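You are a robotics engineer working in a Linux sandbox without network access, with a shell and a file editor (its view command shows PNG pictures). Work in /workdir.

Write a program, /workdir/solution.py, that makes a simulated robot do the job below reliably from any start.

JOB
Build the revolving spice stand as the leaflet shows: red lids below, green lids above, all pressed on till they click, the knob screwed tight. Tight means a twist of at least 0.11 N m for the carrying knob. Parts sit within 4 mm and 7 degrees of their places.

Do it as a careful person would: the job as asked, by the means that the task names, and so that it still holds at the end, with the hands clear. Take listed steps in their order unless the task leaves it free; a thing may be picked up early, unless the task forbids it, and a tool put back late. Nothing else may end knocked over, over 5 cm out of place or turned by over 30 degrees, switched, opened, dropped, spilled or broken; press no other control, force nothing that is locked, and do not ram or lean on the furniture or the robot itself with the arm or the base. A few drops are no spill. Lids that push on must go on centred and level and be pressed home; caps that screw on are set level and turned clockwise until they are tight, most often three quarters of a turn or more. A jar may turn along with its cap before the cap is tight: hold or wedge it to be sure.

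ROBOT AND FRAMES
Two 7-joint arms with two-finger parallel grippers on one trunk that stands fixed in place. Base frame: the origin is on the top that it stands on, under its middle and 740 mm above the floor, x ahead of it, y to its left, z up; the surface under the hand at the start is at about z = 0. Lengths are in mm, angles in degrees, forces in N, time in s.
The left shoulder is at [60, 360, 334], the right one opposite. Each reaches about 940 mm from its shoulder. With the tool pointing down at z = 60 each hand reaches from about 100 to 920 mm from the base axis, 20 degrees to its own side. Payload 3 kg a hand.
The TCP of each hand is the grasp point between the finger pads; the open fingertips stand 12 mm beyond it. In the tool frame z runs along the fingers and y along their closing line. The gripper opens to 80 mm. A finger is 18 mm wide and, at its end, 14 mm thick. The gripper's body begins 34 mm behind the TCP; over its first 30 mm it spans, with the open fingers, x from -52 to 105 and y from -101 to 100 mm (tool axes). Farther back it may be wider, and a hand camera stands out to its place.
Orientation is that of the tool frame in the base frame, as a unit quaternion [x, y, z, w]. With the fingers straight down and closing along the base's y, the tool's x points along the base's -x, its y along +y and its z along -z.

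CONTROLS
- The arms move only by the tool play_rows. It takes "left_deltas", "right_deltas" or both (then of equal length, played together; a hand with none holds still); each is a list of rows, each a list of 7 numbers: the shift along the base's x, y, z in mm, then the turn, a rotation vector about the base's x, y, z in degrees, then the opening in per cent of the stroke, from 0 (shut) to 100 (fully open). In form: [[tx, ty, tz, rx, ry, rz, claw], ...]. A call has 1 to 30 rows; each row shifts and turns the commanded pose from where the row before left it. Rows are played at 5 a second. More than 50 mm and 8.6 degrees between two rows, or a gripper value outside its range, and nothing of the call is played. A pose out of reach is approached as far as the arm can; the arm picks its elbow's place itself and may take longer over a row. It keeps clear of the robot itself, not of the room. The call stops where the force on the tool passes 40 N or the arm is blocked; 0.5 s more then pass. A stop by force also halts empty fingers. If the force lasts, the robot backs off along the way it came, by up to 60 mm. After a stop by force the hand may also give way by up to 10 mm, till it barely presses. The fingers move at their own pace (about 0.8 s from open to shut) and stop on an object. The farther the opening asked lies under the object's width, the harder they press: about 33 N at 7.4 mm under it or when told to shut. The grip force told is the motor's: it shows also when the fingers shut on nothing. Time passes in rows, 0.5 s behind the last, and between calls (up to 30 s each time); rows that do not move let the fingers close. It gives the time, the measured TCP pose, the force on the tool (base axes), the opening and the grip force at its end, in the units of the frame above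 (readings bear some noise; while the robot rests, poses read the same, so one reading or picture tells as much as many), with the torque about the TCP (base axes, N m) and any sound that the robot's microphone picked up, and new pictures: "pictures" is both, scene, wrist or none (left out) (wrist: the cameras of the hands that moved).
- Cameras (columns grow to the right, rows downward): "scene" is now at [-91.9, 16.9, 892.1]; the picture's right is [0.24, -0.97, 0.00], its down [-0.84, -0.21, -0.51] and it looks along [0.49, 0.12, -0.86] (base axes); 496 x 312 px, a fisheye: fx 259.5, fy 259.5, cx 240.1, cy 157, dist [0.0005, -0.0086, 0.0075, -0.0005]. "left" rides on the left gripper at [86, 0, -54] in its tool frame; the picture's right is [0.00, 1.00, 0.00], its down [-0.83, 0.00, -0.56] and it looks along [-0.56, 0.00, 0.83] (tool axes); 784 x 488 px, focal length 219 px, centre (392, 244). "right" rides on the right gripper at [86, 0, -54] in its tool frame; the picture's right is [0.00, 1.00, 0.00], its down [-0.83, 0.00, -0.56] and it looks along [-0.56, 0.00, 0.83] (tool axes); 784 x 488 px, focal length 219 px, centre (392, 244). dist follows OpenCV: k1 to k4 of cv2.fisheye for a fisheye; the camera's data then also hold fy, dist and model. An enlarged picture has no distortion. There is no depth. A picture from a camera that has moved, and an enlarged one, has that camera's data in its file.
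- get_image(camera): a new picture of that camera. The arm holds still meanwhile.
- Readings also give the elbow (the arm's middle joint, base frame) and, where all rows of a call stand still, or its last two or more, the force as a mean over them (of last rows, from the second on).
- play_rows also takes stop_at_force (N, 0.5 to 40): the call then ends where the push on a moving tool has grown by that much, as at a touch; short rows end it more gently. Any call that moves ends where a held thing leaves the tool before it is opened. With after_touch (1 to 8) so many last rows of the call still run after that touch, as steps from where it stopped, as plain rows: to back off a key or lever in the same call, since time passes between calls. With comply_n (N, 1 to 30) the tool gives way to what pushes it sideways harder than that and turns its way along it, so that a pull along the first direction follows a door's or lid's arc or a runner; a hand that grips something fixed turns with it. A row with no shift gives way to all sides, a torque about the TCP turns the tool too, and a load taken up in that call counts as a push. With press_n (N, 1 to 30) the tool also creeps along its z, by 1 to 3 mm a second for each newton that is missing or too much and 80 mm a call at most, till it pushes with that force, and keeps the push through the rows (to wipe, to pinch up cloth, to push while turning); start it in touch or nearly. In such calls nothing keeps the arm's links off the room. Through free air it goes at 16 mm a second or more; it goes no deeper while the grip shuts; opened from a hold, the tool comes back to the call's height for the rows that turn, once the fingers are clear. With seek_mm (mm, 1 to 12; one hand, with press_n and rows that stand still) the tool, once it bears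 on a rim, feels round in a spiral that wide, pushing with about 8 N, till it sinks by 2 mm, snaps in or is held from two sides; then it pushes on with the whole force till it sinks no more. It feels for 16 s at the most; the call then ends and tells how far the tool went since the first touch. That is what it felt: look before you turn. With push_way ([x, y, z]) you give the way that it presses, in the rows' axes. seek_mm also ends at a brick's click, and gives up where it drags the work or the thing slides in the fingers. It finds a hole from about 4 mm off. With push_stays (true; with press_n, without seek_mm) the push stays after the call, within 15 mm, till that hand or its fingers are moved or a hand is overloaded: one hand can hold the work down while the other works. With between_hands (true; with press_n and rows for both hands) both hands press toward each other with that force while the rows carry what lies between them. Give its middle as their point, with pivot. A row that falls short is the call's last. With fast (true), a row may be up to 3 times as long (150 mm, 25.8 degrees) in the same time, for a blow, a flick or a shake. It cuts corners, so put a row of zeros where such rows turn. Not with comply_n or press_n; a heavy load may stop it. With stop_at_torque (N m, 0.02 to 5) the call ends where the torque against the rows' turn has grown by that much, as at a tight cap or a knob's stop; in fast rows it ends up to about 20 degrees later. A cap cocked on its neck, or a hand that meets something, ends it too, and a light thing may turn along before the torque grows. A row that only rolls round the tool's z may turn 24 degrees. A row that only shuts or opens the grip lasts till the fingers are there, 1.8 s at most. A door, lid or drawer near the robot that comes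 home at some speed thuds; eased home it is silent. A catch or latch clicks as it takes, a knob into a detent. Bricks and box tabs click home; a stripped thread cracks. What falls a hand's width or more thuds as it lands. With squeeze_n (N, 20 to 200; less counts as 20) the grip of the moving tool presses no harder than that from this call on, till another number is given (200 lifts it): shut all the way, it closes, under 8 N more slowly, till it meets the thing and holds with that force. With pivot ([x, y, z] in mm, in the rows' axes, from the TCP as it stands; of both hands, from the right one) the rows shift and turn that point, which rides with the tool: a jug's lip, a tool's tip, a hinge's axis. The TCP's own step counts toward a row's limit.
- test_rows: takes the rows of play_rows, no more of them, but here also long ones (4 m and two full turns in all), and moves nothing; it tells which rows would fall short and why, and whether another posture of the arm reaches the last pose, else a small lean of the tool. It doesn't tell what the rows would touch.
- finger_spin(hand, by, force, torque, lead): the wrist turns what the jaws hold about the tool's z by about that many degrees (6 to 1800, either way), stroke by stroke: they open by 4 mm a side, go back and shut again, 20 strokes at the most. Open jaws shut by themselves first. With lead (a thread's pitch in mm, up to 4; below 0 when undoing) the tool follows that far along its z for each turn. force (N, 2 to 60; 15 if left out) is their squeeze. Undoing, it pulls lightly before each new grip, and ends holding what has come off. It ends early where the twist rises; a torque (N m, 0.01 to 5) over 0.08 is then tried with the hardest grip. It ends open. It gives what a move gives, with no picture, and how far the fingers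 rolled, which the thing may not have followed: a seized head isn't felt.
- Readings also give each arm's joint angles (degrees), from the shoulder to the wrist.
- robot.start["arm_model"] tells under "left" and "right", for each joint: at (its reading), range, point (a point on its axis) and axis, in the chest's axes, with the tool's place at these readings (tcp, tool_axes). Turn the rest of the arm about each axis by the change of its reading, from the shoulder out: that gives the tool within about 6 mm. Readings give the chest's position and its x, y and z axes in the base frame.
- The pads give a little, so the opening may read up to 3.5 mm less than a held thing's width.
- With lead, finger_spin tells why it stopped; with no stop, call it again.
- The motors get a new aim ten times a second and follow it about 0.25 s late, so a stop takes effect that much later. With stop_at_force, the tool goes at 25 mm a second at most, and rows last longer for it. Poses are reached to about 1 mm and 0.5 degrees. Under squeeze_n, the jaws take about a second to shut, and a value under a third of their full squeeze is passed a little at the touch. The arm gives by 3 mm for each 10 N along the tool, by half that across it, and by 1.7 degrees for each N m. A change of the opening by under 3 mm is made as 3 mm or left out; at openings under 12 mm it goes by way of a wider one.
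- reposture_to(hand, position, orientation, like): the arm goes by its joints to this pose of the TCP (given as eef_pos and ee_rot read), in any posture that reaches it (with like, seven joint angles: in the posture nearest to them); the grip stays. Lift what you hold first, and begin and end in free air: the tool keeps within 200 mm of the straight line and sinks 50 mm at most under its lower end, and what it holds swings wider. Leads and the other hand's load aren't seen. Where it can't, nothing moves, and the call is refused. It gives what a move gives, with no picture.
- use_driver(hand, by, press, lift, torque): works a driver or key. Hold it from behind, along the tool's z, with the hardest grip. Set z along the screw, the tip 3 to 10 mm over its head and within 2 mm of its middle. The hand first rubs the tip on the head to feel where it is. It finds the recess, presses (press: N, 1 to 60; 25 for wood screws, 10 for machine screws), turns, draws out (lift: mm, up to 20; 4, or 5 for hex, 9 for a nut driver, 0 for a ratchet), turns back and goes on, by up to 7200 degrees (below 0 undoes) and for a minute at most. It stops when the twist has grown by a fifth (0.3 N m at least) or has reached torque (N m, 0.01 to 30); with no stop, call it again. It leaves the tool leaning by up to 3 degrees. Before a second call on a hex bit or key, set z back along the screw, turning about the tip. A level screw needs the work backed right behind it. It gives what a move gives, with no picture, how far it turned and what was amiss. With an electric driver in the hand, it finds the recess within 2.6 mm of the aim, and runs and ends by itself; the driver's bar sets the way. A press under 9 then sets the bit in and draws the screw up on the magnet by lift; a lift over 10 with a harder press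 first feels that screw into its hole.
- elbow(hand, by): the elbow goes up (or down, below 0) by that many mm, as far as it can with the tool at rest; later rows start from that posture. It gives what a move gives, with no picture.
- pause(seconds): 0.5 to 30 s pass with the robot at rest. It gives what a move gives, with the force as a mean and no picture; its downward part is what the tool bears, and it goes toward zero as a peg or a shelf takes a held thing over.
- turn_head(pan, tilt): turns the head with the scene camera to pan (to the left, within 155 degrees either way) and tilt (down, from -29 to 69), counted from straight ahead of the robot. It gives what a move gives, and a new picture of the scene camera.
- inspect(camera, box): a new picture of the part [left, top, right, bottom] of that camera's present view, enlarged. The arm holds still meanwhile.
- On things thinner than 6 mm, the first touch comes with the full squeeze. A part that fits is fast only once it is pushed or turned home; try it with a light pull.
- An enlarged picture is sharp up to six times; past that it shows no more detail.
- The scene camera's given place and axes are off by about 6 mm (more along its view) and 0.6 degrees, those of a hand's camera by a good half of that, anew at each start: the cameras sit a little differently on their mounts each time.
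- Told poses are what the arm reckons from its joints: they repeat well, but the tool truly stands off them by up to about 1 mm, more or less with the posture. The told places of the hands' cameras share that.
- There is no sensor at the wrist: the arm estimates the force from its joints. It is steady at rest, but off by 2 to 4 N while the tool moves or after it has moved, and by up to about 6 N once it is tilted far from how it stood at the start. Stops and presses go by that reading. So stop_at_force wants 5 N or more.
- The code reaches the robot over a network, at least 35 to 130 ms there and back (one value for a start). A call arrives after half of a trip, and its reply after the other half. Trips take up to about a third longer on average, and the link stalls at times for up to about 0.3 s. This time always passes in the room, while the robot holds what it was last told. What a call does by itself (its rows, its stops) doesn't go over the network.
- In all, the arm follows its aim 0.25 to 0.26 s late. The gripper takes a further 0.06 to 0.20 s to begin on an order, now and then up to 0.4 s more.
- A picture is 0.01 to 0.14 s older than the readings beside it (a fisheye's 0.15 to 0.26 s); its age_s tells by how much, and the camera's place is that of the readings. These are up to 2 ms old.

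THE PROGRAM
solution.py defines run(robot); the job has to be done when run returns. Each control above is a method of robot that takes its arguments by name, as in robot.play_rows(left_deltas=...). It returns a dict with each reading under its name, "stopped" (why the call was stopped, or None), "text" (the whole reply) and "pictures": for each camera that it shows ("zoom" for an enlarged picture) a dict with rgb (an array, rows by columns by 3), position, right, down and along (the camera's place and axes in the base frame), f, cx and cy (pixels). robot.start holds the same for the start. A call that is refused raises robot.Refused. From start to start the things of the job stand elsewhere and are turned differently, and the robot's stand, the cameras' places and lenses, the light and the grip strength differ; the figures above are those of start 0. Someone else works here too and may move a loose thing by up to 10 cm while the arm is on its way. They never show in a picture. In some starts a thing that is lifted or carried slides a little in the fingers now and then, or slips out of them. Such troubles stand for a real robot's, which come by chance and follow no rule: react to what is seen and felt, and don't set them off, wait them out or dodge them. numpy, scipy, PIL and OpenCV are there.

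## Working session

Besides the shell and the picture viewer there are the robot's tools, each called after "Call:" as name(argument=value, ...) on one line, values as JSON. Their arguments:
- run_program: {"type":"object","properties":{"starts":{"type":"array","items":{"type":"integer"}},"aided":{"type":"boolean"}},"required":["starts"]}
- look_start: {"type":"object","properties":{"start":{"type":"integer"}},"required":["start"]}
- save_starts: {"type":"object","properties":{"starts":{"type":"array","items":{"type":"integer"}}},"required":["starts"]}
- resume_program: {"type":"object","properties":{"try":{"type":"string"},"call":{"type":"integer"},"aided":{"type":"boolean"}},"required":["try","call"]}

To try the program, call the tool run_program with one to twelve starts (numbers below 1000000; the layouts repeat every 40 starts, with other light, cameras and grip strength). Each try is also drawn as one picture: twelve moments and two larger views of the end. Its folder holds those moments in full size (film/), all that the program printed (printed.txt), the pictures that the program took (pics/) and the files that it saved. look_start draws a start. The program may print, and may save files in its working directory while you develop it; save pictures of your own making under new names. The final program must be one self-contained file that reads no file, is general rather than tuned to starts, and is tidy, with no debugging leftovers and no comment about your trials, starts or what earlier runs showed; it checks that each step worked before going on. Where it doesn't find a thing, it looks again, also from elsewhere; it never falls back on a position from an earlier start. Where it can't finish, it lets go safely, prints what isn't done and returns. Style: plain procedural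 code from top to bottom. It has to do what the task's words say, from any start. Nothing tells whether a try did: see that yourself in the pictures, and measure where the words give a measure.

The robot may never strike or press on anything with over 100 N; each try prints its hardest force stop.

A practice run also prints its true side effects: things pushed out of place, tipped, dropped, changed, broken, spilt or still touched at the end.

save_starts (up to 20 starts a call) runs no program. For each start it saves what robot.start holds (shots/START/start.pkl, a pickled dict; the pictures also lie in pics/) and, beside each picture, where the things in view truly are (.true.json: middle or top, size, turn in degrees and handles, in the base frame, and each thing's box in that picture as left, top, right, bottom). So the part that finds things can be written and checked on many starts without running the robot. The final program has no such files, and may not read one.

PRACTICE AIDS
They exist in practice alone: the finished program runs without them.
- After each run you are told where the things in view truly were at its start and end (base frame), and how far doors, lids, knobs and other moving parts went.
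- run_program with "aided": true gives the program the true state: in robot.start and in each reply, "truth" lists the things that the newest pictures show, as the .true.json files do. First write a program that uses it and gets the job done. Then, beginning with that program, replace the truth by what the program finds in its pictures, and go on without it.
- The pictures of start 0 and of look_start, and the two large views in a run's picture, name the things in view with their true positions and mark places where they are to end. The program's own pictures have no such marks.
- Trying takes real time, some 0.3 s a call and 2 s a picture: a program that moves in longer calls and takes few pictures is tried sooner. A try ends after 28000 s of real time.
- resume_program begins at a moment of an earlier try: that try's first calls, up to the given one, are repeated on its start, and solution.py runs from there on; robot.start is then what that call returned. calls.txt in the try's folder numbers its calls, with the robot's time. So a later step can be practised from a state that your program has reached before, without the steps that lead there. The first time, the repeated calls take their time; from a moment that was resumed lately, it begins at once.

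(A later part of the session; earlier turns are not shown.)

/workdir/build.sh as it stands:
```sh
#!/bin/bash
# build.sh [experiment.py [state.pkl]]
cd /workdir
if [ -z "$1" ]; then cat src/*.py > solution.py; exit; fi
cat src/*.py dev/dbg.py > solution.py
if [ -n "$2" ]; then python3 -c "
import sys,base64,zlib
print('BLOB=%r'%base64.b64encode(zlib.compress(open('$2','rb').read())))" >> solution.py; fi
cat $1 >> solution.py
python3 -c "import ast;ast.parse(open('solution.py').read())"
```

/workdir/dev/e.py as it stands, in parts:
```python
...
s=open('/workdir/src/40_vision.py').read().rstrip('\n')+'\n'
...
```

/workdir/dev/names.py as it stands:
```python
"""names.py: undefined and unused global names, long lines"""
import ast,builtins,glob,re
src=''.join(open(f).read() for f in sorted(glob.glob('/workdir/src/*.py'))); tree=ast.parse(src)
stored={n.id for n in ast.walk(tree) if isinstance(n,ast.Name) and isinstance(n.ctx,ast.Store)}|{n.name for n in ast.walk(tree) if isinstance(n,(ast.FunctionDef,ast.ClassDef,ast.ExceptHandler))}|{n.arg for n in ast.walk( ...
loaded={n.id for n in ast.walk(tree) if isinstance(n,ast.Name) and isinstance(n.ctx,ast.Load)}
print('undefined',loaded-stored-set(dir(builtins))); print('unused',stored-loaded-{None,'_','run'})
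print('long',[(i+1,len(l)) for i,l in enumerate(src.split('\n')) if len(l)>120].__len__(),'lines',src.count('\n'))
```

Call:
run_program(starts=[132,133,134,135])

```text
start 132: the program ran to its end; ended at 1057 s after 743 calls; force stops 0; side effects: none; picture: runs/051_start132/film.png
truly, at the start (base frame, mm): spice stand foot middle [335.0, -25.0, 81.0], turned -99.0 degrees; jar carousel middle [438.0, 165.0, 15.0], turned -98.0 degrees; spice jar middle [374.0, 355.0, 34.0], turned 112.0 degrees; spice jar middle [282.0, 333.0, 34.0], turned 128.0 degrees; spice jar middle [217.0, 141.0, 34.0], turned -84.0 degrees; spice jar middle [191.0, 260.0, 34.0], turned -174.0 degrees; jar carousel middle [430.0, -224.0, 15.0], turned -84.0 degrees; spice jar middle [328.0, -529.0, 34.0], turned -139.0 degrees; spice jar middle [434.0, -481.0, 34.0], turned 11.0 degrees; spice jar middle [447.0, -372.0, 34.0], turned 170.0 degrees; spice jar middle [238.0, -363.0, 34.0], turned 170.0 degrees; spacer tube middle [469.0, -49.0, 35.0], turned 111.0 degrees; jar lid middle [112.0, 131.0, 9.0], turned 139.0 degrees; jar lid middle [188.0, -283.0, 9.0], turned -75.0 degrees; jar lid middle [137.0, -129.0, 9.0], turned 11.0 degrees; jar lid middle [552.0, -62.0, 9.0], turned -86.0 degrees
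truly, at the end (base frame, mm): spice stand foot middle [335.0, -25.0, 81.0], turned -99.0 degrees; jar carousel middle [335.0, -25.0, 135.0], turned -86.0 degrees; spice jar middle [300.0, -66.0, 58.0], turned 163.0 degrees; spice jar middle [371.0, 14.0, 58.0], turned 101.0 degrees; spice jar middle [375.0, -62.0, 58.0], turned 143.0 degrees; spice jar middle [376.0, -60.0, 158.0], turned 178.0 degrees; jar carousel middle [335.0, -26.0, 35.0], turned -177.0 degrees; spice jar middle [294.0, 11.0, 158.0], turned 15.0 degrees; spice jar middle [370.0, 15.0, 158.0], turned 61.0 degrees; spice jar middle [295.0, 10.0, 58.0], turned -157.0 degrees; spice jar middle [299.0, -65.0, 158.0], turned 24.0 degrees; spacer tube middle [335.0, -26.0, 85.0], turned 172.0 degrees; jar lid middle [371.0, 14.0, 91.0], turned 173.0 degrees; jar lid middle [295.0, 10.0, 91.0], turned 136.0 degrees; jar lid middle [375.0, -62.0, 91.0], turned -59.0 degrees; jar lid middle [300.0, -66.0, 91.0], turned 142.0 degrees
Planning anew: the left hand finds no way to the red lid.
The stand is built and its knob is tight.

start 133: the program ran to its end; ended at 1110 s after 736 calls; force stops 1, the hardest at 40 N; side effects: none; picture: runs/051_start133/film.png
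truly, at the start (base frame, mm): spice stand foot middle [443.0, -240.0, 81.0], turned 85.0 degrees; jar carousel middle [457.0, -13.0, 15.0], turned -86.0 degrees; spice jar middle [410.0, 129.0, 34.0], turned -9.0 degrees; spice jar middle [530.0, 123.0, 34.0], turned 14.0 degrees; spice jar middle [339.0, 202.0, 34.0], turned -131.0 degrees; spice jar middle [389.0, 277.0, 34.0], turned -109.0 degrees; jar carousel middle [504.0, -414.0, 15.0], turned -89.0 degrees; spice jar middle [441.0, -563.0, 34.0], turned 77.0 degrees; spice jar middle [321.0, -568.0, 34.0], turned 119.0 degrees; spice jar middle [695.0, -447.0, 34.0], turned -18.0 degrees; spice jar middle [305.0, -465.0, 34.0], turned 105.0 degrees; spacer tube middle [146.0, -138.0, 35.0], turned 148.0 degrees; jar lid middle [304.0, -330.0, 9.0], turned 48.0 degrees; jar lid middle [571.0, -270.0, 9.0], turned 70.0 degrees; jar lid middle [153.0, 136.0, 9.0], turned -108.0 degrees; jar lid middle [202.0, -347.0, 9.0], turned 115.0 degrees
truly, at the end (base frame, mm): spice stand foot middle [443.0, -239.0, 81.0], turned 83.0 degrees; jar carousel middle [443.0, -238.0, 35.0], turned 16.0 degrees; spice jar middle [396.0, -212.0, 58.0], turned -115.0 degrees; spice jar middle [469.0, -191.0, 58.0], turned 74.0 degrees; spice jar middle [467.0, -190.0, 158.0], turned -173.0 degrees; spice jar middle [417.0, -285.0, 58.0], turned -125.0 degrees; jar carousel middle [444.0, -238.0, 135.0], turned -71.0 degrees; spice jar middle [492.0, -262.0, 158.0], turned 65.0 degrees; spice jar middle [396.0, -214.0, 158.0], turned 151.0 degrees; spice jar middle [490.0, -264.0, 58.0], turned 116.0 degrees; spice jar middle [420.0, -285.0, 158.0], turned 17.0 degrees; spacer tube middle [444.0, -238.0, 85.0], turned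 40.0 degrees; jar lid middle [469.0, -191.0, 91.0], turned 78.0 degrees; jar lid middle [396.0, -212.0, 91.0], turned -48.0 degrees; jar lid middle [490.0, -264.0, 91.0], turned -80.0 degrees; jar lid middle [396.0, -214.0, 191.0], turned 172.0 degrees
The stand is built and its knob is tight.

start 134: the program ran to its end; ended at 1199 s after 883 calls; force stops 0; side effects: none; picture: runs/051_start134/film.png
truly, at the start (base frame, mm): spice stand foot middle [468.0, 85.0, 81.0], turned -88.0 degrees; jar carousel middle [477.0, 259.0, 15.0], turned -88.0 degrees; spice jar middle [116.0, 154.0, 34.0], turned -173.0 degrees; spice jar middle [261.0, 294.0, 34.0], turned -1.0 degrees; spice jar middle [393.0, 514.0, 34.0], turned -48.0 degrees; jar carousel middle [532.0, -116.0, 15.0], turned -62.0 degrees; spice jar middle [643.0, -302.0, 34.0], turned -1.0 degrees; spice jar middle [557.0, -323.0, 34.0], turned 180.0 degrees; spice jar middle [373.0, -212.0, 34.0], turned 63.0 degrees; spice jar middle [242.0, -279.0, 34.0], turned -93.0 degrees; spacer tube middle [293.0, -164.0, 35.0], turned -134.0 degrees; jar lid middle [337.0, 297.0, 9.0], turned 15.0 degrees; jar lid middle [205.0, 198.0, 9.0], turned 95.0 degrees; jar lid middle [226.0, 77.0, 9.0], turned -128.0 degrees; jar lid middle [169.0, -245.0, 9.0], turned 52.0 degrees; jar lid middle [254.0, -39.0, 9.0], turned 67.0 degrees
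truly, at the end (base frame, mm): spice stand foot middle [468.0, 85.0, 81.0], turned -89.0 degrees; jar carousel middle [468.0, 85.0, 135.0], turned -57.0 degrees; spice jar middle [416.0, 96.0, 158.0], turned -6.0 degrees; spice jar middle [454.0, 33.0, 58.0], turned -60.0 degrees; spice jar middle [520.0, 74.0, 158.0], turned -75.0 degrees; spice jar middle [457.0, 32.0, 158.0], turned -131.0 degrees; jar carousel middle [468.0, 85.0, 35.0], turned -59.0 degrees; spice jar middle [520.0, 73.0, 58.0], turned 151.0 degrees; spice jar middle [416.0, 99.0, 58.0], turned -27.0 degrees; spice jar middle [480.0, 138.0, 158.0], turned -47.0 degrees; spacer tube middle [468.0, 85.0, 85.0], turned -102.0 degrees; jar lid middle [520.0, 73.0, 91.0], turned -87.0 degrees; jar lid middle [481.0, 139.0, 91.0], turned 36.0 degrees; jar lid middle [416.0, 99.0, 91.0], turned -53.0 degrees; jar lid middle [454.0, 33.0, 91.0], turned -67.0 degrees; jar lid middle [520.0, 74.0, 191.0], turned 82.0 degrees
Looking again: the carousel is not where it was.
Planning anew: the left hand finds no way to the jar.
Planning anew: the right hand finds no way to the jar.
The stand is built and its knob is tight.

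start 135: the program ran to its end; ended at 1085 s after 676 calls; force stops 0; side effects: none; picture: runs/051_start135/film.png
truly, at the start (base frame, mm): spice stand foot middle [377.0, -126.0, 81.0], turned -75.0 degrees; jar carousel middle [486.0, 84.0, 15.0], turned -91.0 degrees; spice jar middle [294.0, 128.0, 34.0], turned 172.0 degrees; spice jar middle [371.0, 221.0, 34.0], turned 90.0 degrees; spice jar middle [369.0, 436.0, 34.0], turned 123.0 degrees; spice jar middle [523.0, 217.0, 34.0], turned 171.0 degrees; jar carousel middle [545.0, -360.0, 15.0], turned 97.0 degrees; spice jar middle [221.0, -260.0, 34.0], turned -14.0 degrees; spice jar middle [400.0, -432.0, 34.0], turned 159.0 degrees; spice jar middle [214.0, -342.0, 34.0], turned 11.0 degrees; spice jar middle [546.0, -532.0, 34.0], turned 92.0 degrees; spacer tube middle [202.0, -18.0, 35.0], turned 124.0 degrees; jar lid middle [127.0, 113.0, 9.0], turned 125.0 degrees; jar lid middle [547.0, -74.0, 9.0], turned 130.0 degrees; jar lid middle [236.0, 290.0, 9.0], turned 53.0 degrees; jar lid middle [191.0, -147.0, 9.0], turned -176.0 degrees
truly, at the end (base frame, mm): spice stand foot middle [377.0, -126.0, 81.0], turned -75.0 degrees; jar carousel middle [377.0, -126.0, 35.0], turned 166.0 degrees; spice jar middle [349.0, -81.0, 58.0], turned -37.0 degrees; spice jar middle [423.0, -99.0, 58.0], turned 46.0 degrees; spice jar middle [349.0, -78.0, 158.0], turned 93.0 degrees; spice jar middle [331.0, -154.0, 58.0], turned 83.0 degrees; jar carousel middle [377.0, -125.0, 135.0], turned 165.0 degrees; spice jar middle [330.0, -152.0, 158.0], turned -15.0 degrees; spice jar middle [423.0, -98.0, 158.0], turned -170.0 degrees; spice jar middle [403.0, -172.0, 158.0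], turned -34.0 degrees; spice jar middle [405.0, -172.0, 58.0], turned 32.0 degrees; spacer tube middle [378.0, -125.0, 85.0], turned 84.0 degrees; jar lid middle [349.0, -81.0, 91.0], turned -113.0 degrees; jar lid middle [331.0, -154.0, 91.0], turned 176.0 degrees; jar lid middle [423.0, -99.0, 91.0], turned 144.0 degrees; jar lid middle [405.0, -172.0, 91.0], turned -86.0 degrees
The stand is built and its knob is tight.
```

```bash
cd /workdir; ls runs/051_start133; cat runs/051_start133/printed.txt | head; grep -n -i "force\|stop" runs/051_start133/calls.txt | grep -v "stop_at_force" | head -20; tail -3 runs/051_start133/calls.txt | cut -c1-300
```

```text
calls.txt
film
film.png
pics
printed.txt
solution.py
The stand is built and its knob is tight.
734 1103.3 s test_rows
735 1108.2 s play_rows
736 1109.8 s reposture_to
```

View /workdir/runs/051_start133/film.png

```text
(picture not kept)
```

```bash
cd /workdir; ./build.sh dev/none.py; cat dev/t.sh
```

```text
#!/bin/bash
# t.sh run pattern
d=/workdir/runs/$1
grep -E "${2:-.}" $d/trace.txt | sed -E 's/ +/ /g; s/\[ /[/g; s/ \]/]/g; s/ moved/ mv/; s/the force on the tool changed.*got/TOUCH/; s/play_rows //; s/ match//' | cut -c1-${W:-150}
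```

Call:
run_program(starts=[133], aided=true)

```text
start 133: the program ran to its end; ended at 1124 s after 734 calls; force stops 0; side effects: none; picture: runs/052_start133/film.png
truly, at the start (base frame, mm): spice stand foot middle [443.0, -240.0, 81.0], turned 85.0 degrees; jar carousel middle [457.0, -13.0, 15.0], turned -86.0 degrees; spice jar middle [410.0, 129.0, 34.0], turned -9.0 degrees; spice jar middle [530.0, 123.0, 34.0], turned 14.0 degrees; spice jar middle [339.0, 202.0, 34.0], turned -131.0 degrees; spice jar middle [389.0, 277.0, 34.0], turned -109.0 degrees; jar carousel middle [504.0, -414.0, 15.0], turned -89.0 degrees; spice jar middle [441.0, -563.0, 34.0], turned 77.0 degrees; spice jar middle [321.0, -568.0, 34.0], turned 119.0 degrees; spice jar middle [695.0, -447.0, 34.0], turned -18.0 degrees; spice jar middle [305.0, -465.0, 34.0], turned 105.0 degrees; spacer tube middle [146.0, -138.0, 35.0], turned 148.0 degrees; jar lid middle [304.0, -330.0, 9.0], turned 48.0 degrees; jar lid middle [571.0, -270.0, 9.0], turned 70.0 degrees; jar lid middle [153.0, 136.0, 9.0], turned -108.0 degrees; jar lid middle [202.0, -347.0, 9.0], turned 115.0 degrees
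truly, at the end (base frame, mm): spice stand foot middle [441.0, -240.0, 81.0], turned 82.0 degrees; jar carousel middle [441.0, -240.0, 35.0], turned 15.0 degrees; spice jar middle [395.0, -212.0, 58.0], turned -117.0 degrees; spice jar middle [468.0, -193.0, 58.0], turned 72.0 degrees; spice jar middle [395.0, -214.0, 158.0], turned 124.0 degrees; spice jar middle [414.0, -285.0, 58.0], turned -124.0 degrees; jar carousel middle [441.0, -240.0, 135.0], turned 15.0 degrees; spice jar middle [468.0, -194.0, 158.0], turned 120.0 degrees; spice jar middle [414.0, -286.0, 158.0], turned -152.0 degrees; spice jar middle [487.0, -266.0, 58.0], turned 115.0 degrees; spice jar middle [487.0, -266.0, 158.0], turned 92.0 degrees; spacer tube middle [441.0, -240.0, 85.0], turned 38.0 degrees; jar lid middle [468.0, -193.0, 91.0], turned 76.0 degrees; jar lid middle [395.0, -212.0, 91.0], turned -49.0 degrees; jar lid middle [487.0, -266.0, 91.0], turned -82.0 degrees; jar lid middle [414.0, -286.0, 191.0], turned 168.0 degrees
The stand is built and its knob is tight.
```

```bash
cd /workdir; W=210 dev/t.sh 052_start133 "stop_at_force': (20|27|33)" | head -20; W=260 dev/t.sh 052_start133 "finger_spin" | head
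```

```text
[632 t=820] right {'stop_at_force': 20} p [419.5, -287.7, 193.0] F [-0.6, -0.8, 2.1] T [0.17, -0.05, -0.03] open 44.2 | heard: snap / stopped in row 3 (right hand): TOUCH
[656 t=850] right {'stop_at_force': 20} p [492.5, -262.6, 195.3] F [0.7, -1.8, 0.1] T [0.11, -0.18, -0.2] open 44.9 | heard: snap / stopped in row 3 (right hand): TOUCH
[721 t=1005] finger_spin left {'by': 1800, 'force': 15, 'torque': 0.17, 'lead': 1.25} p [441.2, -239.7, 224.0] F [1.2, 1.0, 0.7] T [-0.27, 0.26, 0.22] open 48.0 | fingers rolled: 1090.0 / strokes: 7
[722 t=1033] finger_spin left {'by': 360, 'force': 15, 'torque': 0.17, 'lead': 1.25} p [441.4, -239.8, 222.2] F [0.2, 0.3, 0.2] T [0.03, 0.15, 0.09] open 48.0 | fingers rolled: 360.0 / strokes: 3
[723 t=1062] finger_spin left {'by': 360, 'force': 15, 'torque': 0.17, 'lead': 1.25} p [441.5, -239.9, 220.9] F [-0.2, -0.2, 0.8] T [-0.26, 0.03, 0.06] open 48.0 | fingers rolled: 360.0 / strokes: 3
[724 t=1098] finger_spin left {'by': 360, 'force': 15, 'torque': 0.17, 'lead': 1.25} p [441.4, -239.8, 219.0] F [-2.3, -0.9, -0.4] T [0.07, -0.21, 0.15] open 48.0 | fingers rolled: 314.0 / strokes: 4 / stopped: the twist at the wrist rose to the torque asked f
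[725 t=1111] finger_spin left {'by': 90, 'force': 15, 'torque': 0.17, 'lead': 1.25} p [441.4, -239.9, 218.7] F [1.4, 0.4, 0.9] T [0.01, 0.13, 0.27] open 49.0 | fingers rolled: 2.0 / strokes: 2 / stopped: the twist at the wrist rose to the torque asked for
```

```bash
cd /workdir; head -c 1500 runs/051_start133/calls.txt | head -8; grep -c . runs/051_start133/calls.txt; awk '{print $4}' runs/051_start133/calls.txt | sort | uniq -c; ls runs/051_start133/pics | head -5; ls runs/051_start133/pics | wc -l
```

```text
1 0.1 s test_rows
2 3.8 s play_rows
3 5.2 s reposture_to
4 5.5 s test_rows
5 9.9 s play_rows
6 11.3 s reposture_to
7 11.4 s get_image
8 11.6 s test_rows
736
      5 finger_spin
     10 get_image
    178 inspect
    331 play_rows
     69 reposture_to
    143 test_rows
000_left.json
000_left.png
000_right.json
000_right.png
000_scene.json
382
```

```bash
cd /workdir; cat > solution.py <<'EOF'
def run(robot):
    t = robot.start['text']
    print(' / '.join(l[:300] for l in t.split('\n') if l.strip() and not l.startswith(('left_', 'right_', 'chest', 'head pan'))))
    for h in ('left', 'right'):
        print(h, robot.start[h + '_eef_pos'], robot.start[h + '_opening'], robot.start[h + '_ft_force'])
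EOF
python3 - <<'EOF'
rows=[l.split() for l in open('/workdir/runs/051_start133/calls.txt')]
out=[];run=[]
for r in rows:
    if r[3]=='play_rows': run.append(r)
    else:
        if len(run)>=5: out.append('%s-%s(%s)'%(run[0][0],run[-1][0],run[0][1]))
        run=[]
print(' '.join(out))
EOF
```

```text
289-294(389.0) 316-320(426.8) 418-422(520.4) 583-589(743.8) 606-611(769.8) 633-637(804.4) 656-660(833.5)
```

Call:
resume_program(try="051_start133", call=735)

```text
start 133: the program ran to its end; ended at 1108 s after 0 calls; force stops 1, the hardest at 40 N; side effects: none; picture: runs/053_start133/film.png
truly, at the start (base frame, mm): spice stand foot middle [443.0, -240.0, 81.0], turned 85.0 degrees; jar carousel middle [457.0, -13.0, 15.0], turned -86.0 degrees; spice jar middle [410.0, 129.0, 34.0], turned -9.0 degrees; spice jar middle [530.0, 123.0, 34.0], turned 14.0 degrees; spice jar middle [339.0, 202.0, 34.0], turned -131.0 degrees; spice jar middle [389.0, 277.0, 34.0], turned -109.0 degrees; jar carousel middle [504.0, -414.0, 15.0], turned -89.0 degrees; spice jar middle [441.0, -563.0, 34.0], turned 77.0 degrees; spice jar middle [321.0, -568.0, 34.0], turned 119.0 degrees; spice jar middle [695.0, -447.0, 34.0], turned -18.0 degrees; spice jar middle [305.0, -465.0, 34.0], turned 105.0 degrees; spacer tube middle [146.0, -138.0, 35.0], turned 148.0 degrees; jar lid middle [304.0, -330.0, 9.0], turned 48.0 degrees; jar lid middle [571.0, -270.0, 9.0], turned 70.0 degrees; jar lid middle [153.0, 136.0, 9.0], turned -108.0 degrees; jar lid middle [202.0, -347.0, 9.0], turned 115.0 degrees
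truly, at the end (base frame, mm): spice stand foot middle [443.0, -239.0, 81.0], turned 83.0 degrees; jar carousel middle [443.0, -238.0, 35.0], turned 16.0 degrees; spice jar middle [396.0, -212.0, 58.0], turned -115.0 degrees; spice jar middle [469.0, -191.0, 58.0], turned 74.0 degrees; spice jar middle [467.0, -190.0, 158.0], turned -173.0 degrees; jar carousel middle [444.0, -238.0, 135.0], turned -71.0 degrees; spice jar middle [492.0, -262.0, 158.0], turned 65.0 degrees; spice jar middle [396.0, -214.0, 158.0], turned 151.0 degrees; spice jar middle [490.0, -264.0, 58.0], turned 116.0 degrees; spice jar middle [420.0, -285.0, 158.0], turned 17.0 degrees; jar lid middle [417.0, -285.0, 91.0], turned 56.0 degrees; jar lid middle [396.0, -214.0, 191.0], turned 172.0 degrees; jar lid middle [492.0, -262.0, 191.0], turned 25.0 degrees; jar lid middle [420.0, -285.0, 191.0], turned -91.0 degrees; jar lid middle [467.0, -190.0, 191.0], turned -178.0 degrees; carrying knob middle [443.0, -239.0, 189.0], turned 57.0 degrees
t: 1108.2 / left joints allow a turn about the tool's z of: [190.0, -170.0] / stops so far: 1, the hardest at 40 N
left [471.7, 360.1, 782.6] 49.0 [0.7, -0.9, 1.4]
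right [472.4, -360.0, 783.2] 61.7 [-0.5, -0.2, 0.8]
```

```bash
cd /workdir; sed -n 578,592p runs/051_start133/calls.txt | tr '\n' ';'; echo; cat solution.py
```

```text
578 738.3 s test_rows;579 741.4 s play_rows;580 741.5 s inspect;581 742.0 s inspect;582 742.2 s inspect;583 743.8 s play_rows;584 745.5 s play_rows;585 746.9 s play_rows;586 748.2 s play_rows;587 749.0 s play_rows;588 750.5 s play_rows;589 751.7 s play_rows;590 751.9 s inspect;591 752.5 s test_rows;592 756.1 s play_rows;
def run(robot):
    t = robot.start['text']
    print(' / '.join(l[:300] for l in t.split('\n') if l.strip() and not l.startswith(('left_', 'right_', 'chest', 'head pan'))))
    for h in ('left', 'right'):
        print(h, robot.start[h + '_eef_pos'], robot.start[h + '_opening'], robot.start[h + '_ft_force'])
```

Call:
resume_program(try="051_start133", call=587)

```text
start 133: the program ran to its end; ended at 749 s after 0 calls; force stops 0; side effects: spice lid5 is still touched; picture: runs/054_start133/film.png
truly, at the start (base frame, mm): spice stand foot middle [443.0, -240.0, 81.0], turned 85.0 degrees; jar carousel middle [457.0, -13.0, 15.0], turned -86.0 degrees; spice jar middle [410.0, 129.0, 34.0], turned -9.0 degrees; spice jar middle [530.0, 123.0, 34.0], turned 14.0 degrees; spice jar middle [339.0, 202.0, 34.0], turned -131.0 degrees; spice jar middle [389.0, 277.0, 34.0], turned -109.0 degrees; jar carousel middle [504.0, -414.0, 15.0], turned -89.0 degrees; spice jar middle [441.0, -563.0, 34.0], turned 77.0 degrees; spice jar middle [321.0, -568.0, 34.0], turned 119.0 degrees; spice jar middle [695.0, -447.0, 34.0], turned -18.0 degrees; spice jar middle [305.0, -465.0, 34.0], turned 105.0 degrees; spacer tube middle [146.0, -138.0, 35.0],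 turned 148.0 degrees; jar lid middle [304.0, -330.0, 9.0], turned 48.0 degrees; jar lid middle [571.0, -270.0, 9.0], turned 70.0 degrees; jar lid middle [153.0, 136.0, 9.0], turned -108.0 degrees; jar lid middle [202.0, -347.0, 9.0], turned 115.0 degrees
truly, at the end (base frame, mm): spice stand foot middle [443.0, -240.0, 81.0], turned 85.0 degrees; jar carousel middle [443.0, -239.0, 35.0], turned 18.0 degrees; spice jar middle [395.0, -214.0, 58.0], turned -113.0 degrees; spice jar middle [468.0, -192.0, 58.0], turned 75.0 degrees; spice jar middle [468.0, -191.0, 159.0], turned -172.0 degrees; jar carousel middle [443.0, -240.0, 135.0], turned -70.0 degrees; spice jar middle [493.0, -263.0, 156.0], turned 67.0 degrees; spice jar middle [396.0, -216.0, 161.0], turned 152.0 degrees; spice jar middle [491.0, -263.0, 58.0], turned 118.0 degrees; spice jar middle [422.0, -289.0, 158.0], turned 19.0 degrees; jar lid middle [418.0, -287.0, 91.0], turned 57.0 degrees; jar lid middle [395.0, -214.0, 91.0], turned -46.0 degrees; jar lid middle [531.0, -554.0, 9.0], turned 123.0 degrees; jar lid middle [493.0, -263.0, 190.0], turned 26.0 degrees; jar lid middle [314.0, 28.0, 9.0], turned 178.0 degrees; carrying knob middle [239.0, -199.0, 15.0], turned -180.0 degrees
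t: 749.0 / left joints allow a turn about the tool's z of: [180.0, -180.0]
left [493.4, -262.5, 192.7] 44.7 [-0.5, -2.4, 7.1]
right [472.2, -360.2, 783.4] 59.5 [-2.0, -0.5, 1.4]
```

```bash
cd /workdir; sed -n 660,736p runs/051_start133/calls.txt | awk '{printf "%s %s %s;", $1,$2,substr($4,1,5)}'
```

```text
660 838.8 play_;661 839.0 inspe;662 847.6 test_;663 851.0 play_;664 852.3 repos;665 852.5 test_;666 858.3 play_;667 859.9 repos;668 860.0 inspe;669 861.0 play_;670 861.1 inspe;671 863.6 play_;672 863.8 inspe;673 865.0 play_;674 865.9 play_;675 867.5 play_;676 867.7 test_;677 871.0 play_;678 872.1 repos;679 872.2 inspe;680 873.7 play_;681 876.1 play_;682 877.2 play_;683 878.6 play_;684 880.5 test_;685 882.5 play_;686 882.6 inspe;687 883.6 play_;688 883.7 inspe;689 886.2 play_;690 886.3 inspe;691 887.4 play_;692 888.2 play_;693 889.7 play_;694 889.9 test_;695 894.9 play_;696 896.8 repos;697 896.9 inspe;698 898.6 play_;699 901.0 play_;700 902.0 play_;701 903.5 play_;702 904.0 test_;703 906.6 play_;704 907.8 repos;705 907.9 inspe;706 908.9 play_;707 909.0 inspe;708 911.5 play_;709 911.6 inspe;710 913.2 play_;711 914.2 play_;712 915.6 play_;713 915.9 test_;714 919.3 play_;715 919.6 inspe;716 920.2 inspe;717 920.4 test_;718 921.2 play_;719 921.4 inspe;720 922.8 play_;721 924.2 play_;722 924.4 inspe;723 989.5 finge;724 1018.5 finge;725 1047.2 finge;726 1083.8 finge;727 1096.5 finge;728 1097.3 play_;729 1098.8 play_;730 1098.9 inspe;731 1099.8 play_;732 1101.2 play_;733 1103.2 repos;734 1103.3 test_;735 1108.2 play_;736 1109.8 repos;
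```

Call:
resume_program(try="051_start133", call=661)

```text
start 133: the program ran to its end; ended at 839 s after 0 calls; force stops 1, the hardest at 40 N; side effects: none; picture: runs/055_start133/film.png
truly, at the start (base frame, mm): spice stand foot middle [443.0, -240.0, 81.0], turned 85.0 degrees; jar carousel middle [457.0, -13.0, 15.0], turned -86.0 degrees; spice jar middle [410.0, 129.0, 34.0], turned -9.0 degrees; spice jar middle [530.0, 123.0, 34.0], turned 14.0 degrees; spice jar middle [339.0, 202.0, 34.0], turned -131.0 degrees; spice jar middle [389.0, 277.0, 34.0], turned -109.0 degrees; jar carousel middle [504.0, -414.0, 15.0], turned -89.0 degrees; spice jar middle [441.0, -563.0, 34.0], turned 77.0 degrees; spice jar middle [321.0, -568.0, 34.0], turned 119.0 degrees; spice jar middle [695.0, -447.0, 34.0], turned -18.0 degrees; spice jar middle [305.0, -465.0, 34.0], turned 105.0 degrees; spacer tube middle [146.0, -138.0, 35.0], turned 148.0 degrees; jar lid middle [304.0, -330.0, 9.0], turned 48.0 degrees; jar lid middle [571.0, -270.0, 9.0], turned 70.0 degrees; jar lid middle [153.0, 136.0, 9.0], turned -108.0 degrees; jar lid middle [202.0, -347.0, 9.0], turned 115.0 degrees
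truly, at the end (base frame, mm): spice stand foot middle [443.0, -240.0, 81.0], turned 85.0 degrees; jar carousel middle [443.0, -239.0, 35.0], turned 18.0 degrees; spice jar middle [395.0, -214.0, 58.0], turned -113.0 degrees; spice jar middle [465.0, -191.0, 158.0], turned -172.0 degrees; jar carousel middle [444.0, -239.0, 135.0], turned -69.0 degrees; spice jar middle [492.0, -262.0, 158.0], turned 67.0 degrees; spice jar middle [395.0, -217.0, 158.0], turned 153.0 degrees; spice jar middle [421.0, -287.0, 158.0], turned 19.0 degrees; jar lid middle [395.0, -217.0, 191.0], turned 174.0 degrees; jar lid middle [492.0, -262.0, 191.0], turned 27.0 degrees; jar lid middle [421.0, -288.0, 191.0], turned -90.0 degrees; jar lid middle [465.0, -191.0, 191.0], turned -177.0 degrees; carrying knob middle [239.0, -199.0, 15.0], turned -180.0 degrees
5.30 times; it has an f, cx and cy of its own
left [471.8, 359.9, 783.1] 61.0 [-0.5, -1.0, 1.1]
right [420.5, -288.3, 257.2] 61.7 [-0.9, -1.1, 0.6]
```

Call:
resume_program(try="051_start133", call=609)

```text
start 133: the program ran to its end; ended at 774 s after 0 calls; force stops 1, the hardest at 40 N; side effects: spice lid7 is still touched; picture: runs/056_start133/film.png
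truly, at the start (base frame, mm): spice stand foot middle [443.0, -240.0, 81.0], turned 85.0 degrees; jar carousel middle [457.0, -13.0, 15.0], turned -86.0 degrees; spice jar middle [410.0, 129.0, 34.0], turned -9.0 degrees; spice jar middle [530.0, 123.0, 34.0], turned 14.0 degrees; spice jar middle [339.0, 202.0, 34.0], turned -131.0 degrees; spice jar middle [389.0, 277.0, 34.0], turned -109.0 degrees; jar carousel middle [504.0, -414.0, 15.0], turned -89.0 degrees; spice jar middle [441.0, -563.0, 34.0], turned 77.0 degrees; spice jar middle [321.0, -568.0, 34.0], turned 119.0 degrees; spice jar middle [695.0, -447.0, 34.0], turned -18.0 degrees; spice jar middle [305.0, -465.0, 34.0], turned 105.0 degrees; spacer tube middle [146.0, -138.0, 35.0], turned 148.0 degrees; jar lid middle [304.0, -330.0, 9.0], turned 48.0 degrees; jar lid middle [571.0, -270.0, 9.0], turned 70.0 degrees; jar lid middle [153.0, 136.0, 9.0], turned -108.0 degrees; jar lid middle [202.0, -347.0, 9.0], turned 115.0 degrees
truly, at the end (base frame, mm): spice stand foot middle [443.0, -240.0, 81.0], turned 85.0 degrees; jar carousel middle [443.0, -239.0, 35.0], turned 18.0 degrees; spice jar middle [395.0, -214.0, 58.0], turned -113.0 degrees; spice jar middle [467.0, -191.0, 157.0], turned -172.0 degrees; jar carousel middle [443.0, -240.0, 135.0], turned -71.0 degrees; spice jar middle [493.0, -261.0, 158.0], turned 66.0 degrees; spice jar middle [395.0, -214.0, 158.0], turned 151.0 degrees; spice jar middle [421.0, -286.0, 161.0], turned 17.0 degrees; jar lid middle [395.0, -214.0, 91.0], turned -46.0 degrees; jar lid middle [531.0, -554.0, 9.0], turned 123.0 degrees; jar lid middle [494.0, -260.0, 191.0], turned 25.0 degrees; jar lid middle [467.0, -191.0, 190.0], turned -177.0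 degrees; carrying knob middle [239.0, -199.0, 15.0], turned -180.0 degrees; leaflet middle [695.0, 67.0, 133.0], turned -87.0 degrees
t: 774.3 / left joints allow a turn about the tool's z of: [190.0, -190.0] / heard: snap / stops so far: 1, the hardest at 40 N / stopped in row 3 (left hand): the force on the tool changed by as much as was asked; the commanded pose now lies on the row's line, as far along as the tool got
left [467.0, -189.8, 193.3] 44.1 [0.8, -0.5, 4.1]
right [472.1, -360.4, 783.5] 59.5 [-2.6, -0.9, 0.7]
```

```bash
cd /workdir; ./build.sh; python3 dev/names.py; cmp solution.py runs/051_start133/solution.py && echo same
```

```text
undefined set()
unused set()
long 0 lines 1837
same
```

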